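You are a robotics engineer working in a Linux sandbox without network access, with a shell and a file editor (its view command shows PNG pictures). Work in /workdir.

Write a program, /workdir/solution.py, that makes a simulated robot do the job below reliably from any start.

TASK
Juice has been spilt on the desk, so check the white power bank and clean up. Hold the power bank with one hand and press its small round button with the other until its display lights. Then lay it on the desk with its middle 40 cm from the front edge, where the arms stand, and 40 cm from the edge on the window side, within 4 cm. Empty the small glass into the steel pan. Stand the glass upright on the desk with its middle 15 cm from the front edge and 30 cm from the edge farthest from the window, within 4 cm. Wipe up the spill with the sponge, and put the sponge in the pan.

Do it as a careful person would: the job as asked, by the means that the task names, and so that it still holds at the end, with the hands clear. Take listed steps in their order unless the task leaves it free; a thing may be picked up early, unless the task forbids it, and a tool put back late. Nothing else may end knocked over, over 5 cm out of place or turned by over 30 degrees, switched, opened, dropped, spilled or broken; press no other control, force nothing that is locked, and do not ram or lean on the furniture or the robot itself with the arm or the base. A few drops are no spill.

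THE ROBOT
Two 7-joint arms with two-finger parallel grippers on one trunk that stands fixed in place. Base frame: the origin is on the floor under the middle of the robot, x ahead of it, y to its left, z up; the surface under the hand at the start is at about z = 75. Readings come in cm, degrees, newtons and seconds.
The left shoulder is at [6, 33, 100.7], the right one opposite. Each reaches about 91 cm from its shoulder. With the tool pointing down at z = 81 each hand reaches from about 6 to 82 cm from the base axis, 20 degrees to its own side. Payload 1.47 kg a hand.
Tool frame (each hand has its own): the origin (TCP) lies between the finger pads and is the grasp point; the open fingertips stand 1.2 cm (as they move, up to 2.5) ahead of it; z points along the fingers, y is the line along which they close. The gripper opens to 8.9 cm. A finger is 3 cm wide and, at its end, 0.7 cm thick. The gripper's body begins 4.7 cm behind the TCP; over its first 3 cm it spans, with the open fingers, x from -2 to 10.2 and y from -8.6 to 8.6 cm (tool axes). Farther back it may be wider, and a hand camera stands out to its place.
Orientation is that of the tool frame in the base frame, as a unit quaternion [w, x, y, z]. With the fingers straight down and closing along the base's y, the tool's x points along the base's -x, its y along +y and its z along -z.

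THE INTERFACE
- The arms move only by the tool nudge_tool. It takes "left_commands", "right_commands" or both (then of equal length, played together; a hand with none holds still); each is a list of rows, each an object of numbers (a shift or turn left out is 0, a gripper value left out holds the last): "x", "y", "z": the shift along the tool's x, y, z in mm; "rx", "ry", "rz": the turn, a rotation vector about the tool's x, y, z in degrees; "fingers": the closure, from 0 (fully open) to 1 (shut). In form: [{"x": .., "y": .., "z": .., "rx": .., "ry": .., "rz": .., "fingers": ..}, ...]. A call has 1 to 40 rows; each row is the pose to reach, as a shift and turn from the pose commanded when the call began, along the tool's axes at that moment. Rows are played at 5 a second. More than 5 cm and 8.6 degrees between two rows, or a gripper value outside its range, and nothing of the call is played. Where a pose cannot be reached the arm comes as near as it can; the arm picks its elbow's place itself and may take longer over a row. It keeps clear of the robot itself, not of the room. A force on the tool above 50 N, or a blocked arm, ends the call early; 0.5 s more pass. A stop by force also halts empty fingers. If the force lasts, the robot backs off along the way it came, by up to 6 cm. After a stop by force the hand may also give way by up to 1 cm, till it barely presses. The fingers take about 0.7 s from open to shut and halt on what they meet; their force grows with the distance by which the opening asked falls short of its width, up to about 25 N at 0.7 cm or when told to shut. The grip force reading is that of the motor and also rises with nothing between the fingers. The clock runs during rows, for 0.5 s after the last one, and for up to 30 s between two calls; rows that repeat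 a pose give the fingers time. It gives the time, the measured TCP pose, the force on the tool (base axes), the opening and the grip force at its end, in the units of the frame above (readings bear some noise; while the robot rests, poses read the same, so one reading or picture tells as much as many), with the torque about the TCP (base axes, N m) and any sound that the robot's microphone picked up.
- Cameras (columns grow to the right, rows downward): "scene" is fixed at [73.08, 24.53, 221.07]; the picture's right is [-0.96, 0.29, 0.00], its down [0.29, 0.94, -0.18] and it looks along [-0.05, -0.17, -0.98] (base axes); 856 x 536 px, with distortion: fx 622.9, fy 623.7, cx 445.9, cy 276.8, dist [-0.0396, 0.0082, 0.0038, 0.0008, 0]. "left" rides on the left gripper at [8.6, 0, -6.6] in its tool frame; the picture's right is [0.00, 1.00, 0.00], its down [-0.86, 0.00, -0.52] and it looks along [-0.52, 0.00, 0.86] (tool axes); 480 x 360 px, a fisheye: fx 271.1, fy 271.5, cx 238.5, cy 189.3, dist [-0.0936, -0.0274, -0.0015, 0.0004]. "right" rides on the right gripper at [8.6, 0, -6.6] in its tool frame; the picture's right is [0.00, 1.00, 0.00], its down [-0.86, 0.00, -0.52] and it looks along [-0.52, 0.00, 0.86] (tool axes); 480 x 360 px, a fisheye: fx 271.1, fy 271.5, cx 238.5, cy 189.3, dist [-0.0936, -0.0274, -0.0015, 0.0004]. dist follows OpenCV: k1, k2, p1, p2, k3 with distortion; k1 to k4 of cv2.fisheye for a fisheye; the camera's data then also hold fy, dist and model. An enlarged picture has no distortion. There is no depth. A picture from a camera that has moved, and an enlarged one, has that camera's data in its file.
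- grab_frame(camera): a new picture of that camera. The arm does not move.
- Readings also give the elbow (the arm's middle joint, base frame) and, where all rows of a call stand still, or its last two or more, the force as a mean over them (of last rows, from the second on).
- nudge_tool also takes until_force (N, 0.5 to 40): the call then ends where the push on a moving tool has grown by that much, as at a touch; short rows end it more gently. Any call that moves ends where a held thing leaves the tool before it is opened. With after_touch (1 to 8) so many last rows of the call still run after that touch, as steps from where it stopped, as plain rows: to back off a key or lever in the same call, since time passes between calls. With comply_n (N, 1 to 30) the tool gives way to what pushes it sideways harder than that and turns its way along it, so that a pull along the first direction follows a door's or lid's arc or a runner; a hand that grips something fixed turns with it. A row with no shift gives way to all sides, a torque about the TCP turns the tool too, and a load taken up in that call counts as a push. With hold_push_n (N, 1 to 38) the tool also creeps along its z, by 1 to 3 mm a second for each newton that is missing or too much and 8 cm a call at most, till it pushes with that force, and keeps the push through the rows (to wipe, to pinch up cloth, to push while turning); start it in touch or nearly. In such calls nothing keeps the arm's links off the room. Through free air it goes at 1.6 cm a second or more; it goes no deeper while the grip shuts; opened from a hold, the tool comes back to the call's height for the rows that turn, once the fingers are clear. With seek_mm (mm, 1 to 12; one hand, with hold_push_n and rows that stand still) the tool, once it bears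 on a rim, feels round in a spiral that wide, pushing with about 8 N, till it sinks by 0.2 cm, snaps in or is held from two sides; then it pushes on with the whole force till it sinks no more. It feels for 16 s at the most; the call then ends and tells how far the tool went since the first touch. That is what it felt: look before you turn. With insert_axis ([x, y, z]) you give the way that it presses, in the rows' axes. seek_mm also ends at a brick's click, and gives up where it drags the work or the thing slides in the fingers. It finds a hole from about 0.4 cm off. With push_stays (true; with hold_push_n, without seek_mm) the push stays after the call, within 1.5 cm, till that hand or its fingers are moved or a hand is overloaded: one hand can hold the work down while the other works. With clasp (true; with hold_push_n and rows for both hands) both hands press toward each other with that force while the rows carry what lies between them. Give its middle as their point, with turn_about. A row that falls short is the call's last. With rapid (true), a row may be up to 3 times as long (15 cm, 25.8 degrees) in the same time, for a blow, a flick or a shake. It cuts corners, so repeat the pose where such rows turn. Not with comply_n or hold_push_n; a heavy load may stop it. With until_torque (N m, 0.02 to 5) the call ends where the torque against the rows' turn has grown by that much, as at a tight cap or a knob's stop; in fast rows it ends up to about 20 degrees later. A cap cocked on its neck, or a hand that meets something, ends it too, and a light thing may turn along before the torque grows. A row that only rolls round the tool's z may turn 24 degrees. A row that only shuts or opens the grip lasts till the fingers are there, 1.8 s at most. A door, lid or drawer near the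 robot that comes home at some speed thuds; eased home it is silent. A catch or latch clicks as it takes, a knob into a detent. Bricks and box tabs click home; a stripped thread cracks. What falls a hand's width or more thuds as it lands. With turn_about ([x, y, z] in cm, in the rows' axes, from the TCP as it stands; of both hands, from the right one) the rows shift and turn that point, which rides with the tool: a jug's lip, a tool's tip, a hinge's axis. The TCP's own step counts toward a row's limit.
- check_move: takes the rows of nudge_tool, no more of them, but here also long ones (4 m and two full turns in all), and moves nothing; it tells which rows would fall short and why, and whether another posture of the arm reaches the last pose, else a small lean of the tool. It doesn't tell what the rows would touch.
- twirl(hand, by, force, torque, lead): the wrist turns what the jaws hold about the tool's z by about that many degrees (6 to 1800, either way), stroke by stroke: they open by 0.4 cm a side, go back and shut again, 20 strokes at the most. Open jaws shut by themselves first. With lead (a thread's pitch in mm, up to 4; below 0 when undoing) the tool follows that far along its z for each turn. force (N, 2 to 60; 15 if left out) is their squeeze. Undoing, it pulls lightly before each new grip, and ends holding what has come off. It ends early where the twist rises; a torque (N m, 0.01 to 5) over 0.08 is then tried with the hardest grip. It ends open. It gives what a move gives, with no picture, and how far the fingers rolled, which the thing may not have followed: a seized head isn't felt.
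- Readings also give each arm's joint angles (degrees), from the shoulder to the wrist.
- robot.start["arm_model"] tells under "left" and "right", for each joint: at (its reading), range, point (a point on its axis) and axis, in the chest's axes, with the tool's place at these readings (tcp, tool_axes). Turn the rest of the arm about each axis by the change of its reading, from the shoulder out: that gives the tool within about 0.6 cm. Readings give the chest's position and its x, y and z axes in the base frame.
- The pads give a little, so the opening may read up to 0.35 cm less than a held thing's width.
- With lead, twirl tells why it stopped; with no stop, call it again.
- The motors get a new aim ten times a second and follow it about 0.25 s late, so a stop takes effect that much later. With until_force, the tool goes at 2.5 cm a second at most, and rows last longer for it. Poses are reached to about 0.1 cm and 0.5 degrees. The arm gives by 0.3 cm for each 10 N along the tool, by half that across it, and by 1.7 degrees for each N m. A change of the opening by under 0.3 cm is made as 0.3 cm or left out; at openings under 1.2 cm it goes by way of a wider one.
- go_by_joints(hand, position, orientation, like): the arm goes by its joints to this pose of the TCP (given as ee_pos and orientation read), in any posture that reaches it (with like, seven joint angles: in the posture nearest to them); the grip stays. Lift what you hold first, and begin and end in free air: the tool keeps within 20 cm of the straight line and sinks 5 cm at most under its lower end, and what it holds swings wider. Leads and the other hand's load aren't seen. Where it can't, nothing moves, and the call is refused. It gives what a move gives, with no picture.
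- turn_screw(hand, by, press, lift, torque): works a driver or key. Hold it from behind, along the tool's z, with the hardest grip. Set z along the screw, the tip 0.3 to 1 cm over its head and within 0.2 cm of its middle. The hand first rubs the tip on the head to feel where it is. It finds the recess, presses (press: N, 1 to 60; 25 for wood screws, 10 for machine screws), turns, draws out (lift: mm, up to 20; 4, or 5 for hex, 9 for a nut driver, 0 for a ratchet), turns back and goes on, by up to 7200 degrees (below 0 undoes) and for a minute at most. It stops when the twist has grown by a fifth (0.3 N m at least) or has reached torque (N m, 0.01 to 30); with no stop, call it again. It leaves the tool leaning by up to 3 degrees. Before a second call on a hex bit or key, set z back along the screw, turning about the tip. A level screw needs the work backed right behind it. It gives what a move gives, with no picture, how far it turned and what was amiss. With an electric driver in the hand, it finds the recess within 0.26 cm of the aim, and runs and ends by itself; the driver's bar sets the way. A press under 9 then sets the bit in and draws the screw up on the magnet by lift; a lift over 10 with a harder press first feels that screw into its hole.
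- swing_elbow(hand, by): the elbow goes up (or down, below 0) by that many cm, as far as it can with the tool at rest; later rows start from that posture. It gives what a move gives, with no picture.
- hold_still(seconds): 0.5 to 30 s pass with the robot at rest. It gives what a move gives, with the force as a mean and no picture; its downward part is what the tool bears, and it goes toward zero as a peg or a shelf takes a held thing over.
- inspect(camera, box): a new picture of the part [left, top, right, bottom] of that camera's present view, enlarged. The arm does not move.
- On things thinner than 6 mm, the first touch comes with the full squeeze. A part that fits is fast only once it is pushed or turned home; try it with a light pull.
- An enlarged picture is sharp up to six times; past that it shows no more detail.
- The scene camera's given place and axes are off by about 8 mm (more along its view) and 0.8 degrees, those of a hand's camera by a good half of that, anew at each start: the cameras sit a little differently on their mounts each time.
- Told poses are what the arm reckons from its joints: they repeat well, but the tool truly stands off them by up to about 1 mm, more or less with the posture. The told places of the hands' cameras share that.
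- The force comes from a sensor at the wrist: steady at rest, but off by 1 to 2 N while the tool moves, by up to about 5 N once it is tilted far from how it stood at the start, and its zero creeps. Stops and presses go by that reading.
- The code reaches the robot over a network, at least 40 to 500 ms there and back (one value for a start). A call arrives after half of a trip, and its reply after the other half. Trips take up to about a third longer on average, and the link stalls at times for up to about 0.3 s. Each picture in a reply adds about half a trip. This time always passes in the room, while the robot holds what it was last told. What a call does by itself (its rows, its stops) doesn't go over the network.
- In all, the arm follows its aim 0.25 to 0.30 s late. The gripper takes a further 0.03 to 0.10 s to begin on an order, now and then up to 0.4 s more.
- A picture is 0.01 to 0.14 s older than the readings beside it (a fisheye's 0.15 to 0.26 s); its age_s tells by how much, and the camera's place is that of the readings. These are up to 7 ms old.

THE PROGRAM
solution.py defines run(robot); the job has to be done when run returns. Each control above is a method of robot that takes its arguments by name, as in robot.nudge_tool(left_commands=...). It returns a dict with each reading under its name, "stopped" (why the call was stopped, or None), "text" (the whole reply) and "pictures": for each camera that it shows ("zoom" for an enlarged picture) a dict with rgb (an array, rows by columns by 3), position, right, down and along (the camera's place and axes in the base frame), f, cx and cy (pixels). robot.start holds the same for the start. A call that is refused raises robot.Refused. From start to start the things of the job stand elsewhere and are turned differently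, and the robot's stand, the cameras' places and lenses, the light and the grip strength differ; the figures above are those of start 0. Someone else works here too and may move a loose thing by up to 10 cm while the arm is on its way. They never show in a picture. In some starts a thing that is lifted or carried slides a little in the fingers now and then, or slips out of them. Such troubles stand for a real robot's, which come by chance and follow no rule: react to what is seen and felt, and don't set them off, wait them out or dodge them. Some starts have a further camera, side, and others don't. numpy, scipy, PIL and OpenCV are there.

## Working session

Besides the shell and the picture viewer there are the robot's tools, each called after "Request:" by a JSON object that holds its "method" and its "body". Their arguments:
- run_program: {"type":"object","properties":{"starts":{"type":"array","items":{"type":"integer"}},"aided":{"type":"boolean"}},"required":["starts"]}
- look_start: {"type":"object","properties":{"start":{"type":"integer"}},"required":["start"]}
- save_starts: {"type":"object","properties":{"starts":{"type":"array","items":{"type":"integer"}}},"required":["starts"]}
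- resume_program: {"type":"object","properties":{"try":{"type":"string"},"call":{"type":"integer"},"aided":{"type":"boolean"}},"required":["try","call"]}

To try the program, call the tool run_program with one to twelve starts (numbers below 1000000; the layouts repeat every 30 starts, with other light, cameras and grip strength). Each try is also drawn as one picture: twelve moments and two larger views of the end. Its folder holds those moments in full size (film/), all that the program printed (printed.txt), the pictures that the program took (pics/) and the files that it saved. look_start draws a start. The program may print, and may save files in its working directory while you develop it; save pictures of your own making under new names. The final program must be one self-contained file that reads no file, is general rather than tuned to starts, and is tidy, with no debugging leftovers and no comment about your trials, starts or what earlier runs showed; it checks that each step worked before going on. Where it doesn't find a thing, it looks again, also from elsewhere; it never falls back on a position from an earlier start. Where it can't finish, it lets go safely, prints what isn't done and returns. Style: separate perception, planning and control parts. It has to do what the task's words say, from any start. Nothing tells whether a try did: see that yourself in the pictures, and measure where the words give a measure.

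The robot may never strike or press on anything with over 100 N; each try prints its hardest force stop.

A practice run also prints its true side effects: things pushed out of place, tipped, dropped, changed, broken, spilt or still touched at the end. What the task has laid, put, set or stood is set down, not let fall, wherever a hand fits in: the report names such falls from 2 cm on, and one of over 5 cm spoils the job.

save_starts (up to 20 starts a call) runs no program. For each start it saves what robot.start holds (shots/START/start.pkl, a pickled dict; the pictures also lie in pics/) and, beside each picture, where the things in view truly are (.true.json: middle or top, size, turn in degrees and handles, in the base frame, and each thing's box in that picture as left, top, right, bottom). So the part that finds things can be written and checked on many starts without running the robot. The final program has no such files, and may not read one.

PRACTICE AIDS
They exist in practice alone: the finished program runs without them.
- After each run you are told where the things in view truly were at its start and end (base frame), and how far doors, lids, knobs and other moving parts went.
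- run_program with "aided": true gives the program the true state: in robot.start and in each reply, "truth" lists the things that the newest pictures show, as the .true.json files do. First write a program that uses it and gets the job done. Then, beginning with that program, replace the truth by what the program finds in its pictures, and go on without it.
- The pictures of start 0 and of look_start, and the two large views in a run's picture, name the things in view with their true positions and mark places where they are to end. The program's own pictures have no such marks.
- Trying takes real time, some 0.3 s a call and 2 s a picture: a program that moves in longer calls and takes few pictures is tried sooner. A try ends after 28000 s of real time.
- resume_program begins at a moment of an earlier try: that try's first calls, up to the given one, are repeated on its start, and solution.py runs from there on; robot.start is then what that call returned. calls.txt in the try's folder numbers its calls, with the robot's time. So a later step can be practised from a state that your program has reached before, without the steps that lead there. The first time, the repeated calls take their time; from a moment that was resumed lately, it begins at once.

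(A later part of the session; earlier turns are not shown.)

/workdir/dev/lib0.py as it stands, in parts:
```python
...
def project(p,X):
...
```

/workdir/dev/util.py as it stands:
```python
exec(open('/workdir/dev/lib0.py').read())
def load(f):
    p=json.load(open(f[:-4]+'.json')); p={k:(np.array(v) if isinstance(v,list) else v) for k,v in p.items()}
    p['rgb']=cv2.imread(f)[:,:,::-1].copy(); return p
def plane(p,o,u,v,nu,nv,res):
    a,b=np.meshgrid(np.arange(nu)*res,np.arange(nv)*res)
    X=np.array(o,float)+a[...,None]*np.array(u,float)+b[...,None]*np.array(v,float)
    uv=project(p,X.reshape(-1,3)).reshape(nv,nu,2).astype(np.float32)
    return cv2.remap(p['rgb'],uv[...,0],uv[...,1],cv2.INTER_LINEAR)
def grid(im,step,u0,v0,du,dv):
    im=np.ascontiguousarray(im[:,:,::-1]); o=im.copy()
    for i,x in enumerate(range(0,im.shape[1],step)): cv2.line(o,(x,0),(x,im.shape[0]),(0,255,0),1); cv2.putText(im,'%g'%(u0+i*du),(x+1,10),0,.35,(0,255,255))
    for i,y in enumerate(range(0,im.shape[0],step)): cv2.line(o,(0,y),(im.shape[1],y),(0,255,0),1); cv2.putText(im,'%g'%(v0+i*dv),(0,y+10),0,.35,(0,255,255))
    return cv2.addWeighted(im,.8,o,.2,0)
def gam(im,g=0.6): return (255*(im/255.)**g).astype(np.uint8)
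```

```bash
cd /workdir/runs; f(){ cut -c1-200 011_start$1/trace.txt | grep -v PIC | sed 's/check_bank>//; s/empty_glass>//; s/clean_up>//; s/stopped in row/@/; s/(.* hand): //'; }; f 16 | sed -n 8,52p; echo; f 17 | grep -n "" | sed -n 50,66p; echo; f 27 | grep -B6 -A8 blocked
```

```text
11 fetch>take>travel go_by r t 17.5 [71.66, -4.04, 86.72] F [0.3, -0.2, 0.3] gap 8.9 0.1 q [27, 43, -1, 78, -14, 43, 40] 
13 fetch>take nudge r t 18.7 [71.51, -3.96, 86.64] F [1.0, -0.4, -0.1] gap 8.9 0.1 q [27, 43, 0, 78, -14, 43, 40] 
14 fetch>take nudge r t 21.0 [71.66, -4.01, 82.71] F [0.7, -0.1, 0.2] gap 8.9 0.1 q [27, 46, -1, 79, -15, 39, 41] 
16 fetch>take nudge r t 22.1 [71.64, -4.0, 82.71] F [0.5, -0.1, 0.5] gap 8.9 0.1 q [27, 46, -1, 79, -15, 39, 42] 
17 fetch>take nudge r t 25.0 [71.53, -3.98, 77.73] F [0.9, 0.8, 0.3] gap 8.9 0.1 q [27, 51, -2, 80, -16, 33, 43] 
19 fetch>take nudge r t 27.7 [71.55, -4.02, 77.75] F [0.6, 0.3, 0.4] gap 6.59 24.3 q [27, 51, -2, 80, -16, 33, 43] 
20 fetch>take nudge r t 29.4 [71.56, -4.04, 81.74] F [0.5, -0.1, 0.1] gap 3.52 3.0 q [27, 47, -2, 80, -15, 37, 42] @ 5 the held thing left the tool; the commanded
21 recover>let_go nudge r t 33.6 [71.57, -4.01, 81.75] F [0.6, 0.2, 0.1] gap 8.9 0.1 q [27, 47, -2, 80, -15, 37, 42] 
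22 recover>let_go nudge r t 36.1 [71.49, -3.98, 90.76] F [0.6, 0.3, 0.1] gap 8.9 0.1 q [27, 40, -1, 76, -14, 47, 39] 
23 recover>park>travel go_by r t 38.6 [32.98, -33.06, 108.05] F [0.5, 0.1, -0.2] gap 8.9 0.1 q [0, -41, 0, 133, 0, 88, 0] 
24 fetch>locate>look_at>travel go_by r t 41.6 [66.63, -6.28, 95.59] F [0.5, 0.1, 0.1] gap 8.9 0.1 q [23, 22, 1, 97, 0, 37, 0] 
26 fetch>take>travel go_by r t 43.7 [71.69, -4.28, 86.66] F [0.4, -0.3, 0.2] gap 8.9 0.0 q [26, 43, 0, 77, -15, 44, 43] 
28 fetch>take nudge r t 45.6 [71.71, -4.13, 86.73] F [0.4, 0.1, 0.4] gap 8.9 0.0 q [26, 43, 0, 77, -15, 44, 43] 
29 fetch>take nudge r t 48.1 [71.69, -4.21, 82.67] F [0.6, -0.3, 0.4] gap 8.9 0.1 q [27, 46, -2, 78, -16, 40, 45] 
31 fetch>take nudge r t 49.2 [71.7, -4.21, 82.7] F [0.6, 0.1, 0.4] gap 8.9 0.1 q [26, 47, -1, 78, -16, 40, 44] 
32 fetch>take nudge r t 52.1 [71.69, -4.18, 77.71] F [0.6, -0.1, 0.2] gap 8.9 0.1 q [27, 51, -2, 78, -17, 34, 46] 
34 fetch>take nudge r t 55.3 [71.72, -4.15, 77.74] F [-0.6, -0.8, 0.4] gap 6.59 25.0 q [28, 51, -2, 79, -17, 34, 46] 
35 fetch>take nudge r t 57.1 [71.71, -4.22, 81.71] F [0.4, 0.0, -3.4] gap 6.59 24.6 q [27, 47, -2, 79, -16, 38, 44] 
38 fetch>lay_ready>lay>carry nudge r t 59.7 [58.98, -9.4, 81.72] F [0.5, 0.1, -3.5] gap 6.59 24.8 q [10, 23, 13, 121, -16, 16, 12] 
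40 fetch>lay_ready>lay nudge r t 66.6 [59.04, -9.43, 77.75] F [0.3, 0.4, -2.5] gap 6.59 25.1 q [13, 29, 9, 121, -19, 10, 14] @ 30 the force on the tool changed by
41 fetch>lay_ready>lay>let_go nudge r t 69.3 [59.02, -9.47, 77.74] F [0.3, -0.3, 0.2] gap 8.9 0.0 q [13, 29, 9, 121, -18, 11, 14] 
42 fetch>lay_ready>lay>let_go nudge r t 71.8 [58.98, -9.38, 86.72] F [0.5, 0.1, -0.4] gap 8.9 0.1 q [8, 18, 16, 120, -11, 23, 8] 
43 fetch>locate>look_at>travel go_by r t 73.1 [54.1, -11.59, 95.53] F [0.5, 0.4, 0.2] gap 8.9 0.2 q [19, -2, 5, 130, 0, 29, 0] 
45 fetch>take>travel go_by r t 75.9 [61.26, -8.6, 86.69] F [0.0, 0.1, -0.3] gap 8.9 0.0 q [24, 53, 1, 52, 0, 94, 0] 
47 fetch>take nudge r t 77.0 [61.31, -8.53, 86.61] F [-0.1, 0.1, 0.0] gap 8.9 0.1 q [24, 54, 1, 50, -1, 96, 0] 
48 fetch>take nudge r t 79.2 [61.29, -8.59, 82.66] F [-0.2, 0.0, -0.3] gap 8.9 0.1 q [24, 55, 1, 56, -1, 89, 0] 
50 fetch>take nudge r t 80.4 [61.29, -8.59, 82.65] F [-0.2, 0.0, -0.3] gap 8.9 0.0 q [24, 55, 1, 56, -1, 89, 0] 
51 fetch>take nudge r t 83.2 [61.22, -8.58, 77.61] F [-0.3, 0.0, -0.2] gap 8.9 0.1 q [23, 58, 1, 59, -1, 83, 0] 
53 fetch>take nudge r t 86.0 [61.22, -8.54, 77.66] F [-0.1, 0.1, 0.0] gap 6.59 24.3 q [23, 58, 1, 59, -1, 83, 0] 
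54 fetch>take nudge r t 87.7 [61.26, -8.53, 81.78] F [0.0, 0.0, -0.7] gap 6.59 0.0 q [23, 55, 1, 56, -1, 88, 0] 
57 light_display>carry nudge r t 88.8 [61.12, -8.68, 81.73] F [-0.6, -0.1, -0.2] gap 0.0 20.8 q [23, 55, 1, 58, 0, 88, 1] @ 1 the held thing left the tool; the co
58 recover>let_go nudge r t 92.9 [61.11, -8.66, 81.76] F [-0.5, 0.1, -0.4] gap 8.9 0.1 q [23, 55, 1, 58, 0, 88, 1] 
59 recover>let_go nudge r t 95.4 [61.08, -8.69, 90.67] F [-0.3, 0.3, -0.5] gap 8.9 0.1 q [23, 53, 1, 46, 0, 101, 1] 
60 recover>park>travel go_by r t 98.1 [32.99, -33.02, 107.96] F [0.1, 0.3, -0.3] gap 8.9 0.1 q [0, -41, 0, 133, 0, 88, 0] 
61 fetch>locate>look_at>travel go_by r t 100.4 [53.86, -11.77, 95.5] F [0.8, -0.1, 0.5] gap 8.9 0.2 q [23, -2, 1, 130, 0, 29, 0] 
63 fetch>take>travel go_by r t 103.3 [61.42, -8.7, 86.59] F [-0.1, 0.2, -0.2] gap 8.9 0.1 q [23, 54, 1, 51, -1, 95, 0] 
65 fetch>take nudge r t 104.4 [61.3, -8.67, 86.73] F [-0.4, 0.0, -0.4] gap 8.9 0.1 q [23, 53, 1, 52, -1, 95, 0] 
66 fetch>take nudge r t 106.9 [61.42, -8.64, 82.6] F [-0.7, 0.0, -0.1] gap 8.9 0.1 q [23, 55, 1, 55, -1, 89, 0] 
68 fetch>take nudge r t 108.0 [61.39, -8.78, 82.65] F [0.1, 0.3, -0.2] gap 8.9 0.0 q [23, 55, 1, 56, -1, 89, 0] 
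69 fetch>take nudge r t 110.9 [61.33, -8.69, 77.67] F [-0.2, 0.0, 0.0] gap 8.9 0.1 q [23, 58, 1, 58, -1, 84, 0] 
71 fetch>take nudge r t 114.5 [61.33, -8.65, 77.69] F [-0.3, -0.3, -0.1] gap 6.59 24.4 q [23, 58, 1, 58, -1, 84, 0] 
72 fetch>take nudge r t 116.2 [61.37, -8.67, 81.64] F [-0.2, 0.1, -4.3] gap 6.59 24.8 q [23, 56, 1, 56, -1, 88, 0] 
75 light_display>carry nudge r t 121.5 [46.05, -12.54, 81.74] F [-0.1, 0.3, -4.6] gap 6.59 24.9 q [28, 8, -6, 137, 37, 33, 81] 
76 light_display nudge l t 124.0 [32.98, 33.01, 108.01] F [-0.1, 0.3, -0.2] gap 0.0 20.6 q [0, -41, 0, 133, 0, 88, 0] 
77 light_display>travel go_by l t 126.3 [45.61, 16.31, 102.41] F [0.3, 0.2, -0.4] gap 0.0 20.6 q [19, -12, 1, 121, 6, 67, 61] 

50:72 fetch>take nudge l t 137.0 [35.18, 37.57, 79.94] F [-1.7, 0.2, 1.0] gap 5.56 28.0 q [89, 46, -37, 151, 124, -31, -8] 
51:73 fetch>take nudge l t 139.1 [35.15, 37.63, 83.92] F [-1.9, 0.2, 0.0] gap 5.56 27.3 q [90, 35, -42, 154, 122, -38, -13] 
52:76 pour>bring_over_pan>carry nudge l t 147.1 [79.88, 0.84, 90.12] F [-1.1, -2.0, -0.3] gap 5.56 27.5 q [13, 51, 11, 84, -16, -12, 4] 
53:77 pour>bring_over_pan>carry nudge l t 148.6 [83.72, -2.16, 89.83] F [-0.7, -1.8, 0.0] gap 5.56 27.3 q [5, 66, 30, 63, -24, 0, -8] 
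54:79 pour nudge l t 158.2 [86.08, -1.1, 90.78] F [-1.1, -1.7, 0.5] gap 5.56 27.2 q [-1, 80, 62, 57, 22, -13, 44] 
55:80 pour hold_ r t 161.2 [32.97, -33.0, 108.0] F [0.3, 0.4, 0.0] gap 8.88 0.2 q [0, -41, 0, 133, 0, 88, 0] 
56:82 pour nudge l t 167.8 [83.68, -2.21, 89.88] F [-0.1, -1.5, 0.0] gap 5.56 27.0 q [6, 65, 29, 63, -22, 1, -9] 
57:85 put_at_goal>lay>carry nudge l t 174.6 [43.61, 24.76, 83.88] F [-1.7, -0.7, 0.7] gap 5.56 27.3 q [102, 38, -45, 152, 94, -32, -1] 
58:87 put_at_goal>lay nudge l t 182.0 [43.67, 24.71, 79.94] F [-0.9, -0.9, 1.0] gap 5.56 27.2 q [100, 48, -41, 152, 86, -28, 15] @ 29 the force on the tool changed b
59:88 put_at_goal>lay>let_go nudge l t 184.9 [43.67, 24.72, 79.94] F [-1.6, -0.8, 1.1] gap 8.88 0.1 q [100, 48, -41, 153, 84, -28, 16] 
60:89 put_at_goal>lay>let_go nudge l t 187.8 [43.61, 24.68, 88.93] F [-1.2, -0.9, 1.0] gap 8.88 0.1 q [105, 26, -51, 151, 101, -39, -18] 
61:90 locate>look_at>travel go_by l t 190.4 [61.85, -0.18, 86.43] F [-1.0, -2.2, 0.4] gap 8.88 0.1 q [63, 32, -26, 116, 46, -7, -5] 
62:91 locate>look_at>travel go_by l t 192.5 [77.19, 4.9, 93.92] F [0.1, -1.1, 0.8] gap 8.88 0.1 q [22, 39, 0, 81, 0, 25, 0] 
63:93 locate>look_at>travel go_by l t 195.3 [39.49, -7.88, 95.6] F [-0.2, -1.4, 0.3] gap 8.88 0.0 q [48, -2, 3, 130, 0, 29, 0] 
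64:95 fetch>park>travel go_by l t 198.4 [32.98, 33.04, 107.96] F [-0.1, -0.3, -0.8] gap 8.88 0.0 q [0, -41, 0, 133, 0, 88, 0] 
65:96 fetch>locate>look_at>travel go_by r t 202.7 [54.15, -10.22, 95.54] F [-0.2, 0.6, 0.4] gap 8.88 0.0 q [22, -1, 4, 128, 0, 30, 0] 
66:98 fetch>take>travel go_by r t 206.7 [57.01, -10.94, 90.3] F [-0.4, 0.3, 0.5] gap 8.88 0.1 q [13, 15, 6, 111, 18, 48, -58] 

82 fetch>take nudge l t 159.8 [62.0, 52.63, 84.01] F [-0.7, 0.3, -1.0] gap 5.56 24.7 q [-12, 33, 1, 134, 24, -47, -7] 
85 pour>bring_over_pan>carry nudge l t 168.0 [82.5, -2.03, 89.77] F [-0.5, 0.5, -0.8] gap 5.56 24.9 q [7, 61, 27, 70, -5, -3, -23] 
87 pour nudge l t 177.7 [85.16, -0.88, 90.83] F [-0.7, 0.5, -0.2] gap 5.56 24.4 q [-3, 80, 69, 59, 35, -16, 26] 
88 pour hold_ r t 180.6 [33.0, -33.02, 107.99] F [-0.1, 0.0, -0.2] gap 8.83 0.1 q [0, -41, 0, 133, 0, 88, 0] 
90 pour nudge l t 187.1 [82.66, -2.03, 89.82] F [0.3, 0.2, -1.0] gap 5.56 24.3 q [7, 62, 27, 69, -7, -2, -22] 
92 put_at_goal>lay>carry swing l t 189.5 [82.63, -2.01, 89.87] F [-0.1, 0.2, -0.5] gap 5.56 24.4 q [11, 60, 24, 68, 18, -2, -42] 
94 put_at_goal>lay>carry nudge l t 194.4 [60.4, 22.36, 92.84] F [0.2, 0.7, -0.6] gap 5.56 24.1 q [-78, 54, 82, 129, 7, 21, -83] @ 18 the arm was blocked (forearm 
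95 recover nudge l t 195.6 [60.4, 22.62, 93.75] F [0.0, 0.3, -0.2] gap 5.56 24.3 q [-78, 53, 84, 129, 7, 22, -82] 
96 recover>lay>carry swing l t 198.3 [60.45, 22.57, 93.79] F [-0.1, 0.5, -0.6] gap 5.56 24.2 q [-22, 12, 17, 122, 74, 53, -124] 
98 recover>lay>carry nudge l t 202.3 [62.84, 21.33, 84.04] F [0.2, 0.6, -0.4] gap 5.56 24.4 q [-19, 46, 16, 86, 44, 77, -129] 
100 recover>lay nudge l t 209.7 [62.83, 21.35, 80.04] F [0.2, 0.5, 0.4] gap 5.56 24.5 q [-19, 50, 16, 85, 44, 74, -131] @ 29 the force on the tool changed by as much as was a
101 recover>lay>let_go nudge l t 212.7 [62.84, 21.28, 80.05] F [0.1, 0.5, 0.3] gap 8.88 0.1 q [-19, 51, 16, 85, 43, 75, -131] 
102 recover>lay>let_go nudge l t 215.5 [62.83, 21.27, 89.07] F [-0.2, 0.4, 0.0] gap 8.88 0.0 q [-20, 42, 18, 86, 44, 80, -125] 
103 recover>park>travel go_by l t 217.9 [48.58, 25.22, 101.51] F [-0.1, 0.3, 0.0] gap 8.88 0.1 q [-11, 0, 9, 110, 22, 84, -63] 
104 recover>park>travel go_by l t 220.4 [32.99, 32.99, 107.96] F [-0.2, 0.4, -0.3] gap 8.88 0.0 q [0, -41, 0, 133, 0, 88, 0] 
```

View /workdir/runs/011_start27/film.png

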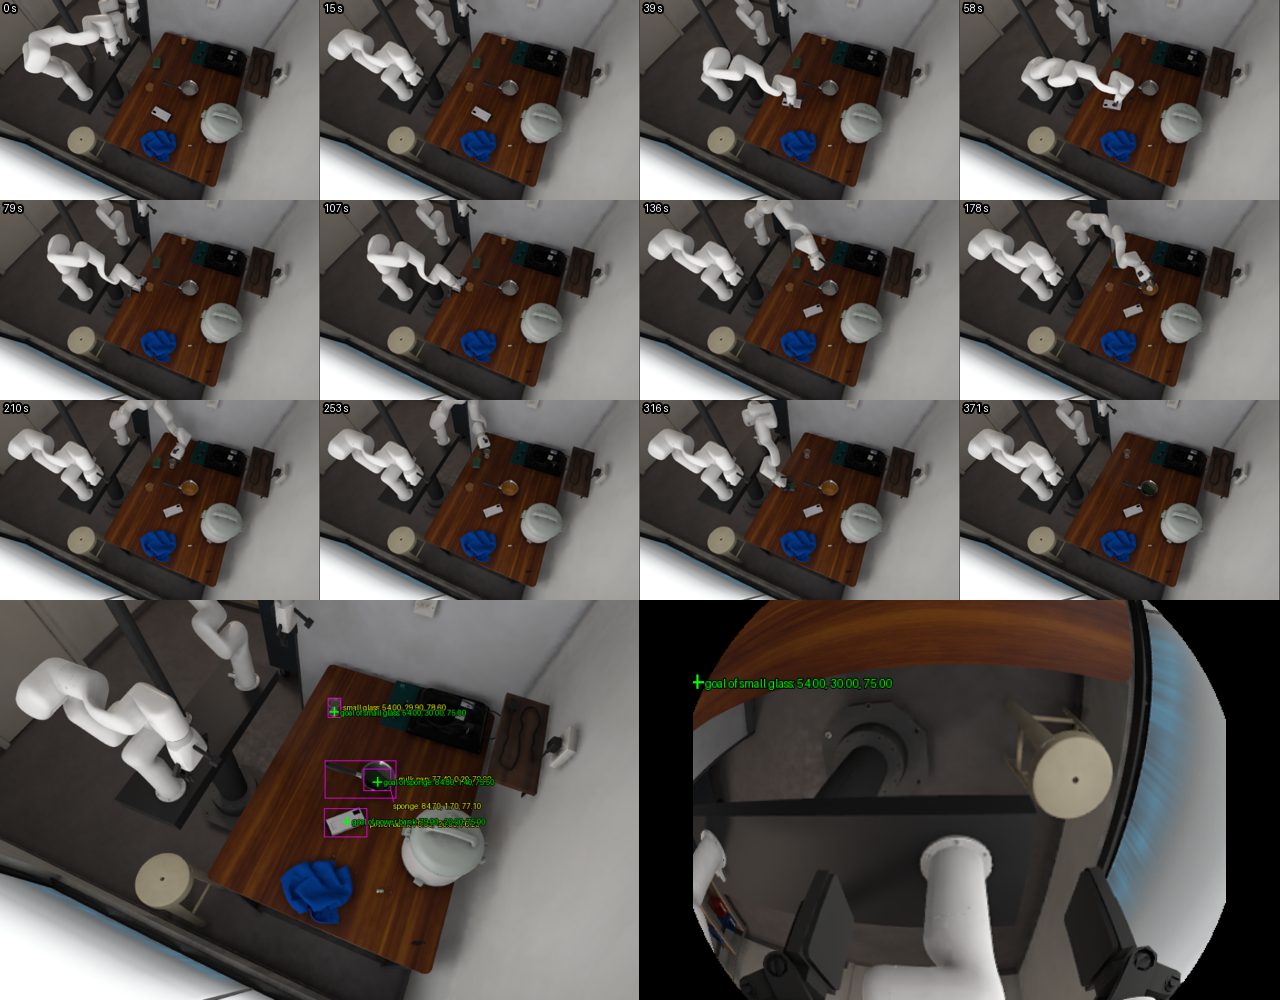

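```bash
cd /workdir/dev; cat > sheet.py <<'EOF'
"""python3 sheet.py out cols W run:idx,idx ... | montage of logged pictures"""
import sys,pickle,cv2,numpy as np
out,cols,W=sys.argv[1],int(sys.argv[2]),int(sys.argv[3]); ims=[]
for a in sys.argv[4:]:
    run,sel=a.split(':'); L=pickle.load(open(f'/workdir/runs/{run}/log.pkl','rb'))['log']
    idx=range(len(L)) if sel=='*' else [int(i) for i in sel.split(',')] if sel[0].isdigit() else [i for i,e in enumerate(L) if e['where'].endswith(sel)]
    for i in idx:
        e=L[i]; im=cv2.imdecode(e['pic']['png'],1)[:,:,::-1].copy(); im=(255*(im/255.)**.75).astype(np.uint8)
        im=cv2.resize(im,(W,W*3//4),interpolation=cv2.INTER_AREA)
        cv2.putText(im,f"{run.split('start')[1]}:{i} "+'>'.join(e['where'].split('>')[-2:])[:26],(2,11),0,.38,(0,255,255),1); ims.append(im)
while len(ims)%cols: ims.append(np.zeros_like(ims[0]))
cv2.imwrite(out,np.vstack([np.hstack(ims[i:i+cols]) for i in range(0,len(ims),cols)]))
EOF
python3 sheet.py /tmp/a.png 6 300 '011_start13:*'
```

```text
(no output)
```

View /tmp/a.png

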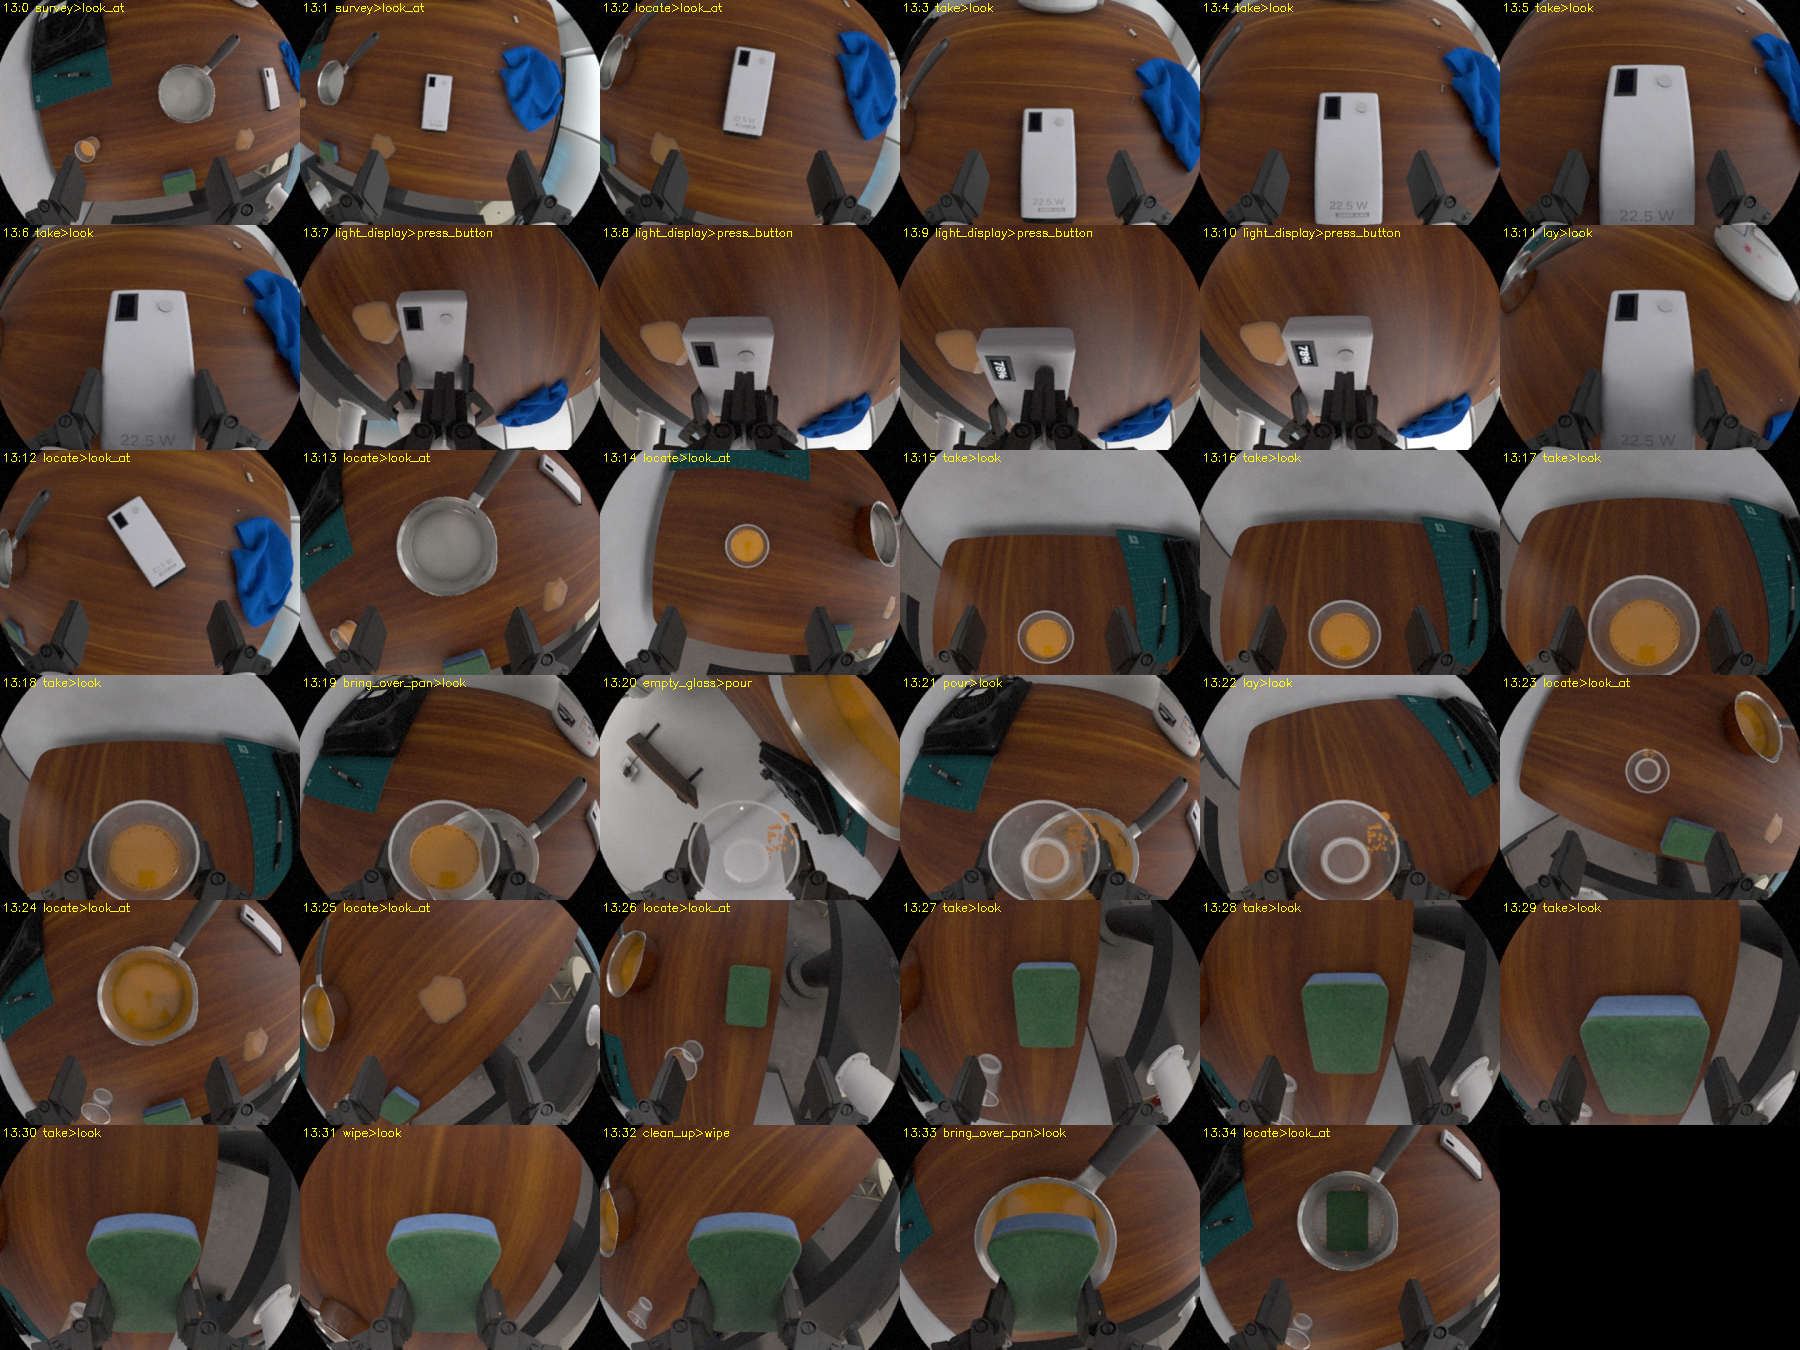

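```bash
cd /workdir/dev; R="010_start0 011_start1 011_start2 011_start3 011_start4 011_start21 011_start23 011_start28"; python3 sheet.py /tmp/a.png 4 420 $(for r in $R; do echo "$r:22"; done) $(for r in $R; do echo "$r:32"; done) $(for r in $R; do echo "$r:25"; done | head -4)
```

```text
(no output)
```

View /tmp/a.png

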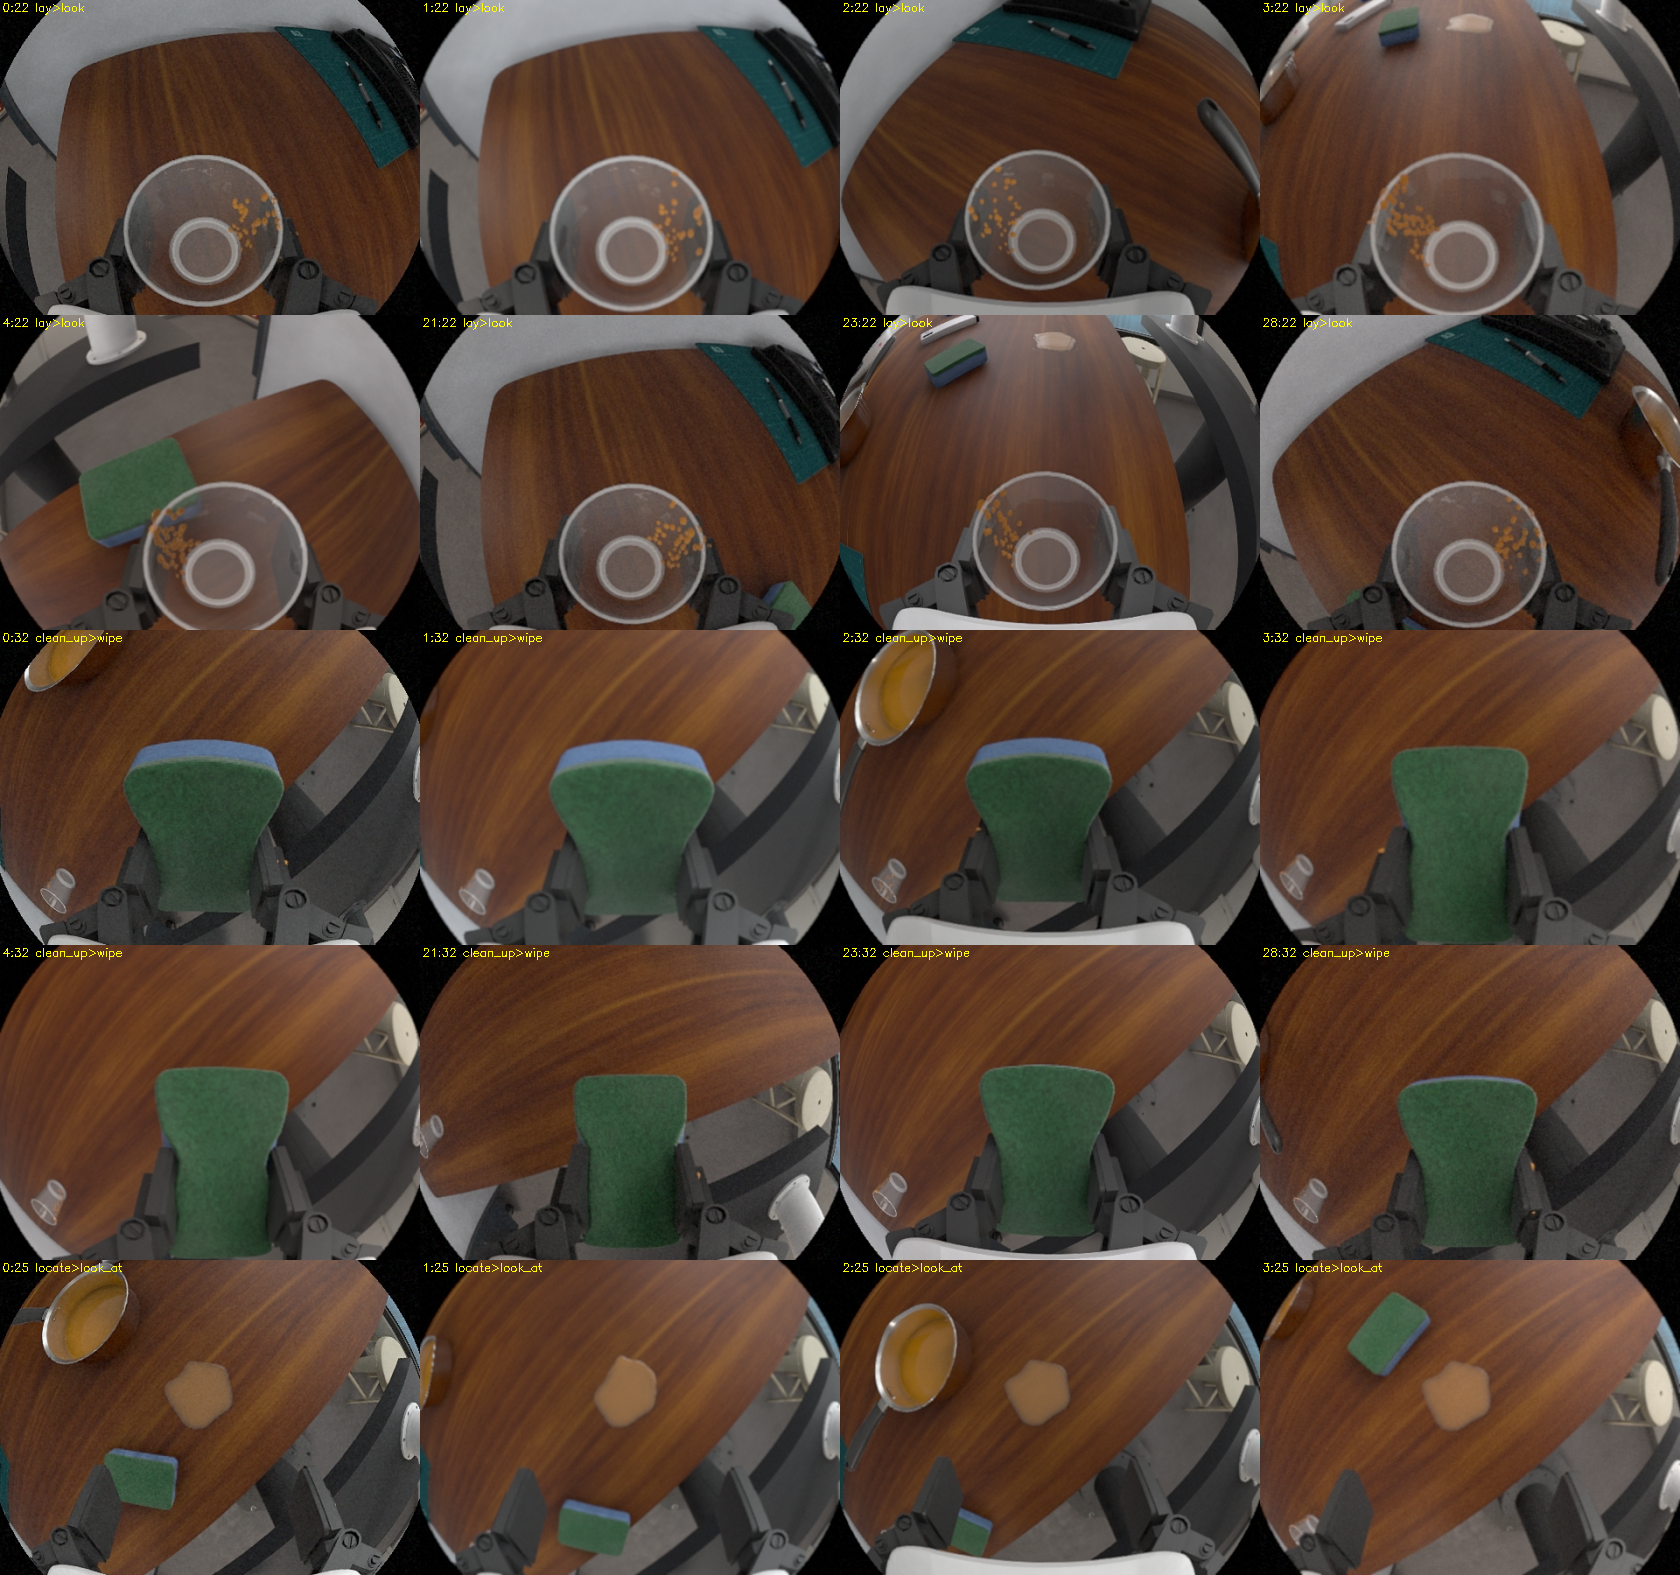

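```bash
cd /workdir/dev; cat > /tmp/s.py <<'EOF'
exec(open('/workdir/dev/util.py').read()); import glob
np.set_printoptions(precision=2,suppress=True,linewidth=170)
def samp(p,X):
    uv=project(p,np.array(X,float)); u,v=uv[0].astype(int)
    if not(3<u<477 and 3<v<200): return None
    return np.median(p['rgb'][v-2:v+3,u-2:u+3].reshape(-1,3),0)
def f(c): 
    l=np.log(c+4.); return '%3d %3d %3d (%5.2f %5.2f)'%(*c,l[0]-l[1],l[1]-l[2])
for run in sorted(glob.glob('/workdir/runs/01[01]_*')):
    L=pickle.load(open(run+'/log.pkl','rb'))['log']; out={}
    for e in L:
        p=dict(e['pic']); p['rgb']=cv2.imdecode(p['png'],1)
        w=e['where']
        if not w.endswith('locate>look_at'): continue
        for n,z in(('bank',77.4),('sponge',78.2),('glass',78.2),('spill',75)):
            if n in e['things'] and n not in out and np.linalg.norm(e['things'][n][0]-p['position'][:2])<7:
                out[n]=samp(p,[*e['things'][n][0],z])
                if n=='spill': out['wood']=np.median([c for c in (samp(p,[*(e['things'][n][0]+6*np.array([np.cos(a),np.sin(a)])),75]) for a in np.arange(0,6.3,.3)) if c is not None],0)
    print(run[-2:],' | '.join(n+' '+f(out[n]) for n in ('bank','sponge','glass','spill','wood') if out.get(n) is not None))
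EOF
python3 /tmp/s.py
python3 - <<'EOF'
exec(open('/workdir/dev/util.py').read())
L=pickle.load(open('/workdir/runs/011_start13/log.pkl','rb'))['log']; ims=[]
for i,n,z,h in ((2,'bank',77.4,9),(13,'pan',82.1,9),(15,'glass',82.2,4.5),(26,'sponge',78.2,6)):
    e=L[i]; p=dict(e['pic']); p['rgb']=cv2.imdecode(p['png'],1); xy,yaw=e['things'][n]; a=np.radians(yaw); u=np.array([np.cos(a),np.sin(a),0]); v=np.array([np.sin(a),-np.cos(a),0])
    res=2*h/450; im=plane(p,np.r_[xy,z]-h*u-h*v,u,v,450,450,res); ims.append(grid(gam(im,.7),int(round(1.5/res)) if h!=6 else 75,-h,h,1.5 if h!=6 else 2,-1.5 if h!=6 else -2))
cv2.imwrite('/tmp/a.png',np.vstack([np.hstack(ims[:2]),np.hstack(ims[2:])]))
EOF
```

```text
t0 bank 149 144 145 ( 0.03 -0.01) | sponge  30  56  36 (-0.57  0.41) | glass 161  96   0 ( 0.50  3.22) | spill 109  73  42 ( 0.38  0.52) | wood  71  38  17 ( 0.58  0.69)
t1 bank 169 166 165 ( 0.02  0.01) | sponge  36  66  43 (-0.56  0.40) | glass 191 116   1 ( 0.49  3.18) | spill 122  81  46 ( 0.39  0.53) | wood  77  41  20 ( 0.58  0.64)
12 bank 153 151 154 ( 0.01 -0.02) | sponge  27  51  32 (-0.57  0.42) | glass 153  92   5 ( 0.49  2.37) | spill 114  75  44 ( 0.40  0.50) | wood  80  41  19 ( 0.63  0.67)
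13 bank 158 158 164 ( 0.00 -0.04) | sponge  29  53  31 (-0.55  0.49) | glass 155  90   1 ( 0.53  2.93) | spill 110  70  40 ( 0.43  0.52) | wood  68  34  15 ( 0.63  0.71)
16 bank 157 148 150 ( 0.06 -0.01) | sponge  34  59  37 (-0.51  0.43) | glass 147  85   1 ( 0.53  2.88) | spill 119  76  42 ( 0.43  0.55) | wood  74  36  16 ( 0.66  0.71)
17 bank 176 163 163 ( 0.07  0.00) | sponge  34  58  36 (-0.49  0.44) | glass 155  91   2 ( 0.52  2.76) | spill 111  72  40 ( 0.41  0.55) | wood  67  33  16 ( 0.65  0.62)
t2 bank 197 197 201 ( 0.00 -0.02) | sponge  32  58  36 (-0.54  0.44) | glass 145  85   4 ( 0.52  2.41) | spill 108  71  40 ( 0.40  0.53) | wood  67  34  14 ( 0.63  0.72)
21 bank 145 140 141 ( 0.03 -0.01) | sponge  26  52  31 (-0.62  0.47) | glass 137  80   3 ( 0.52  2.48) | spill 115  74  41 ( 0.42  0.55) | wood  71  36  18 ( 0.62  0.61)
23 bank 155 157 166 (-0.01 -0.05) | sponge  31  58  37 (-0.57  0.41) | glass 152  89   0 ( 0.52  3.15) | spill 117  75  43 ( 0.43  0.52) | wood  73  37  17 ( 0.63  0.67)
27 bank 194 190 190 ( 0.02  0.00) | sponge  34  59  35 (-0.51  0.48) | glass 157  90   2 ( 0.54  2.75) | spill 122  77  41 ( 0.44  0.59) | wood  79  39  16 ( 0.65  0.75)
28 bank 149 151 155 (-0.01 -0.03) | sponge  33  58  36 (-0.52  0.44) | glass 145  84   3 ( 0.53  2.53) | spill 118  76  43 ( 0.42  0.53) | wood  77  37  17 ( 0.68  0.67)
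t3 bank 195 185 182 ( 0.05  0.02) | sponge  36  64  40 (-0.53  0.44) | glass 161  92   1 ( 0.54  2.95) | spill 131  85  47 ( 0.42  0.56) | wood  87  44  21 ( 0.63  0.66)
t4 bank 161 160 163 ( 0.01 -0.02) | sponge  33  57  35 (-0.50  0.45) | glass 172  99   5 ( 0.54  2.44) | spill 114  72  39 ( 0.44  0.57) | wood  69  34  15 ( 0.65  0.67)
```

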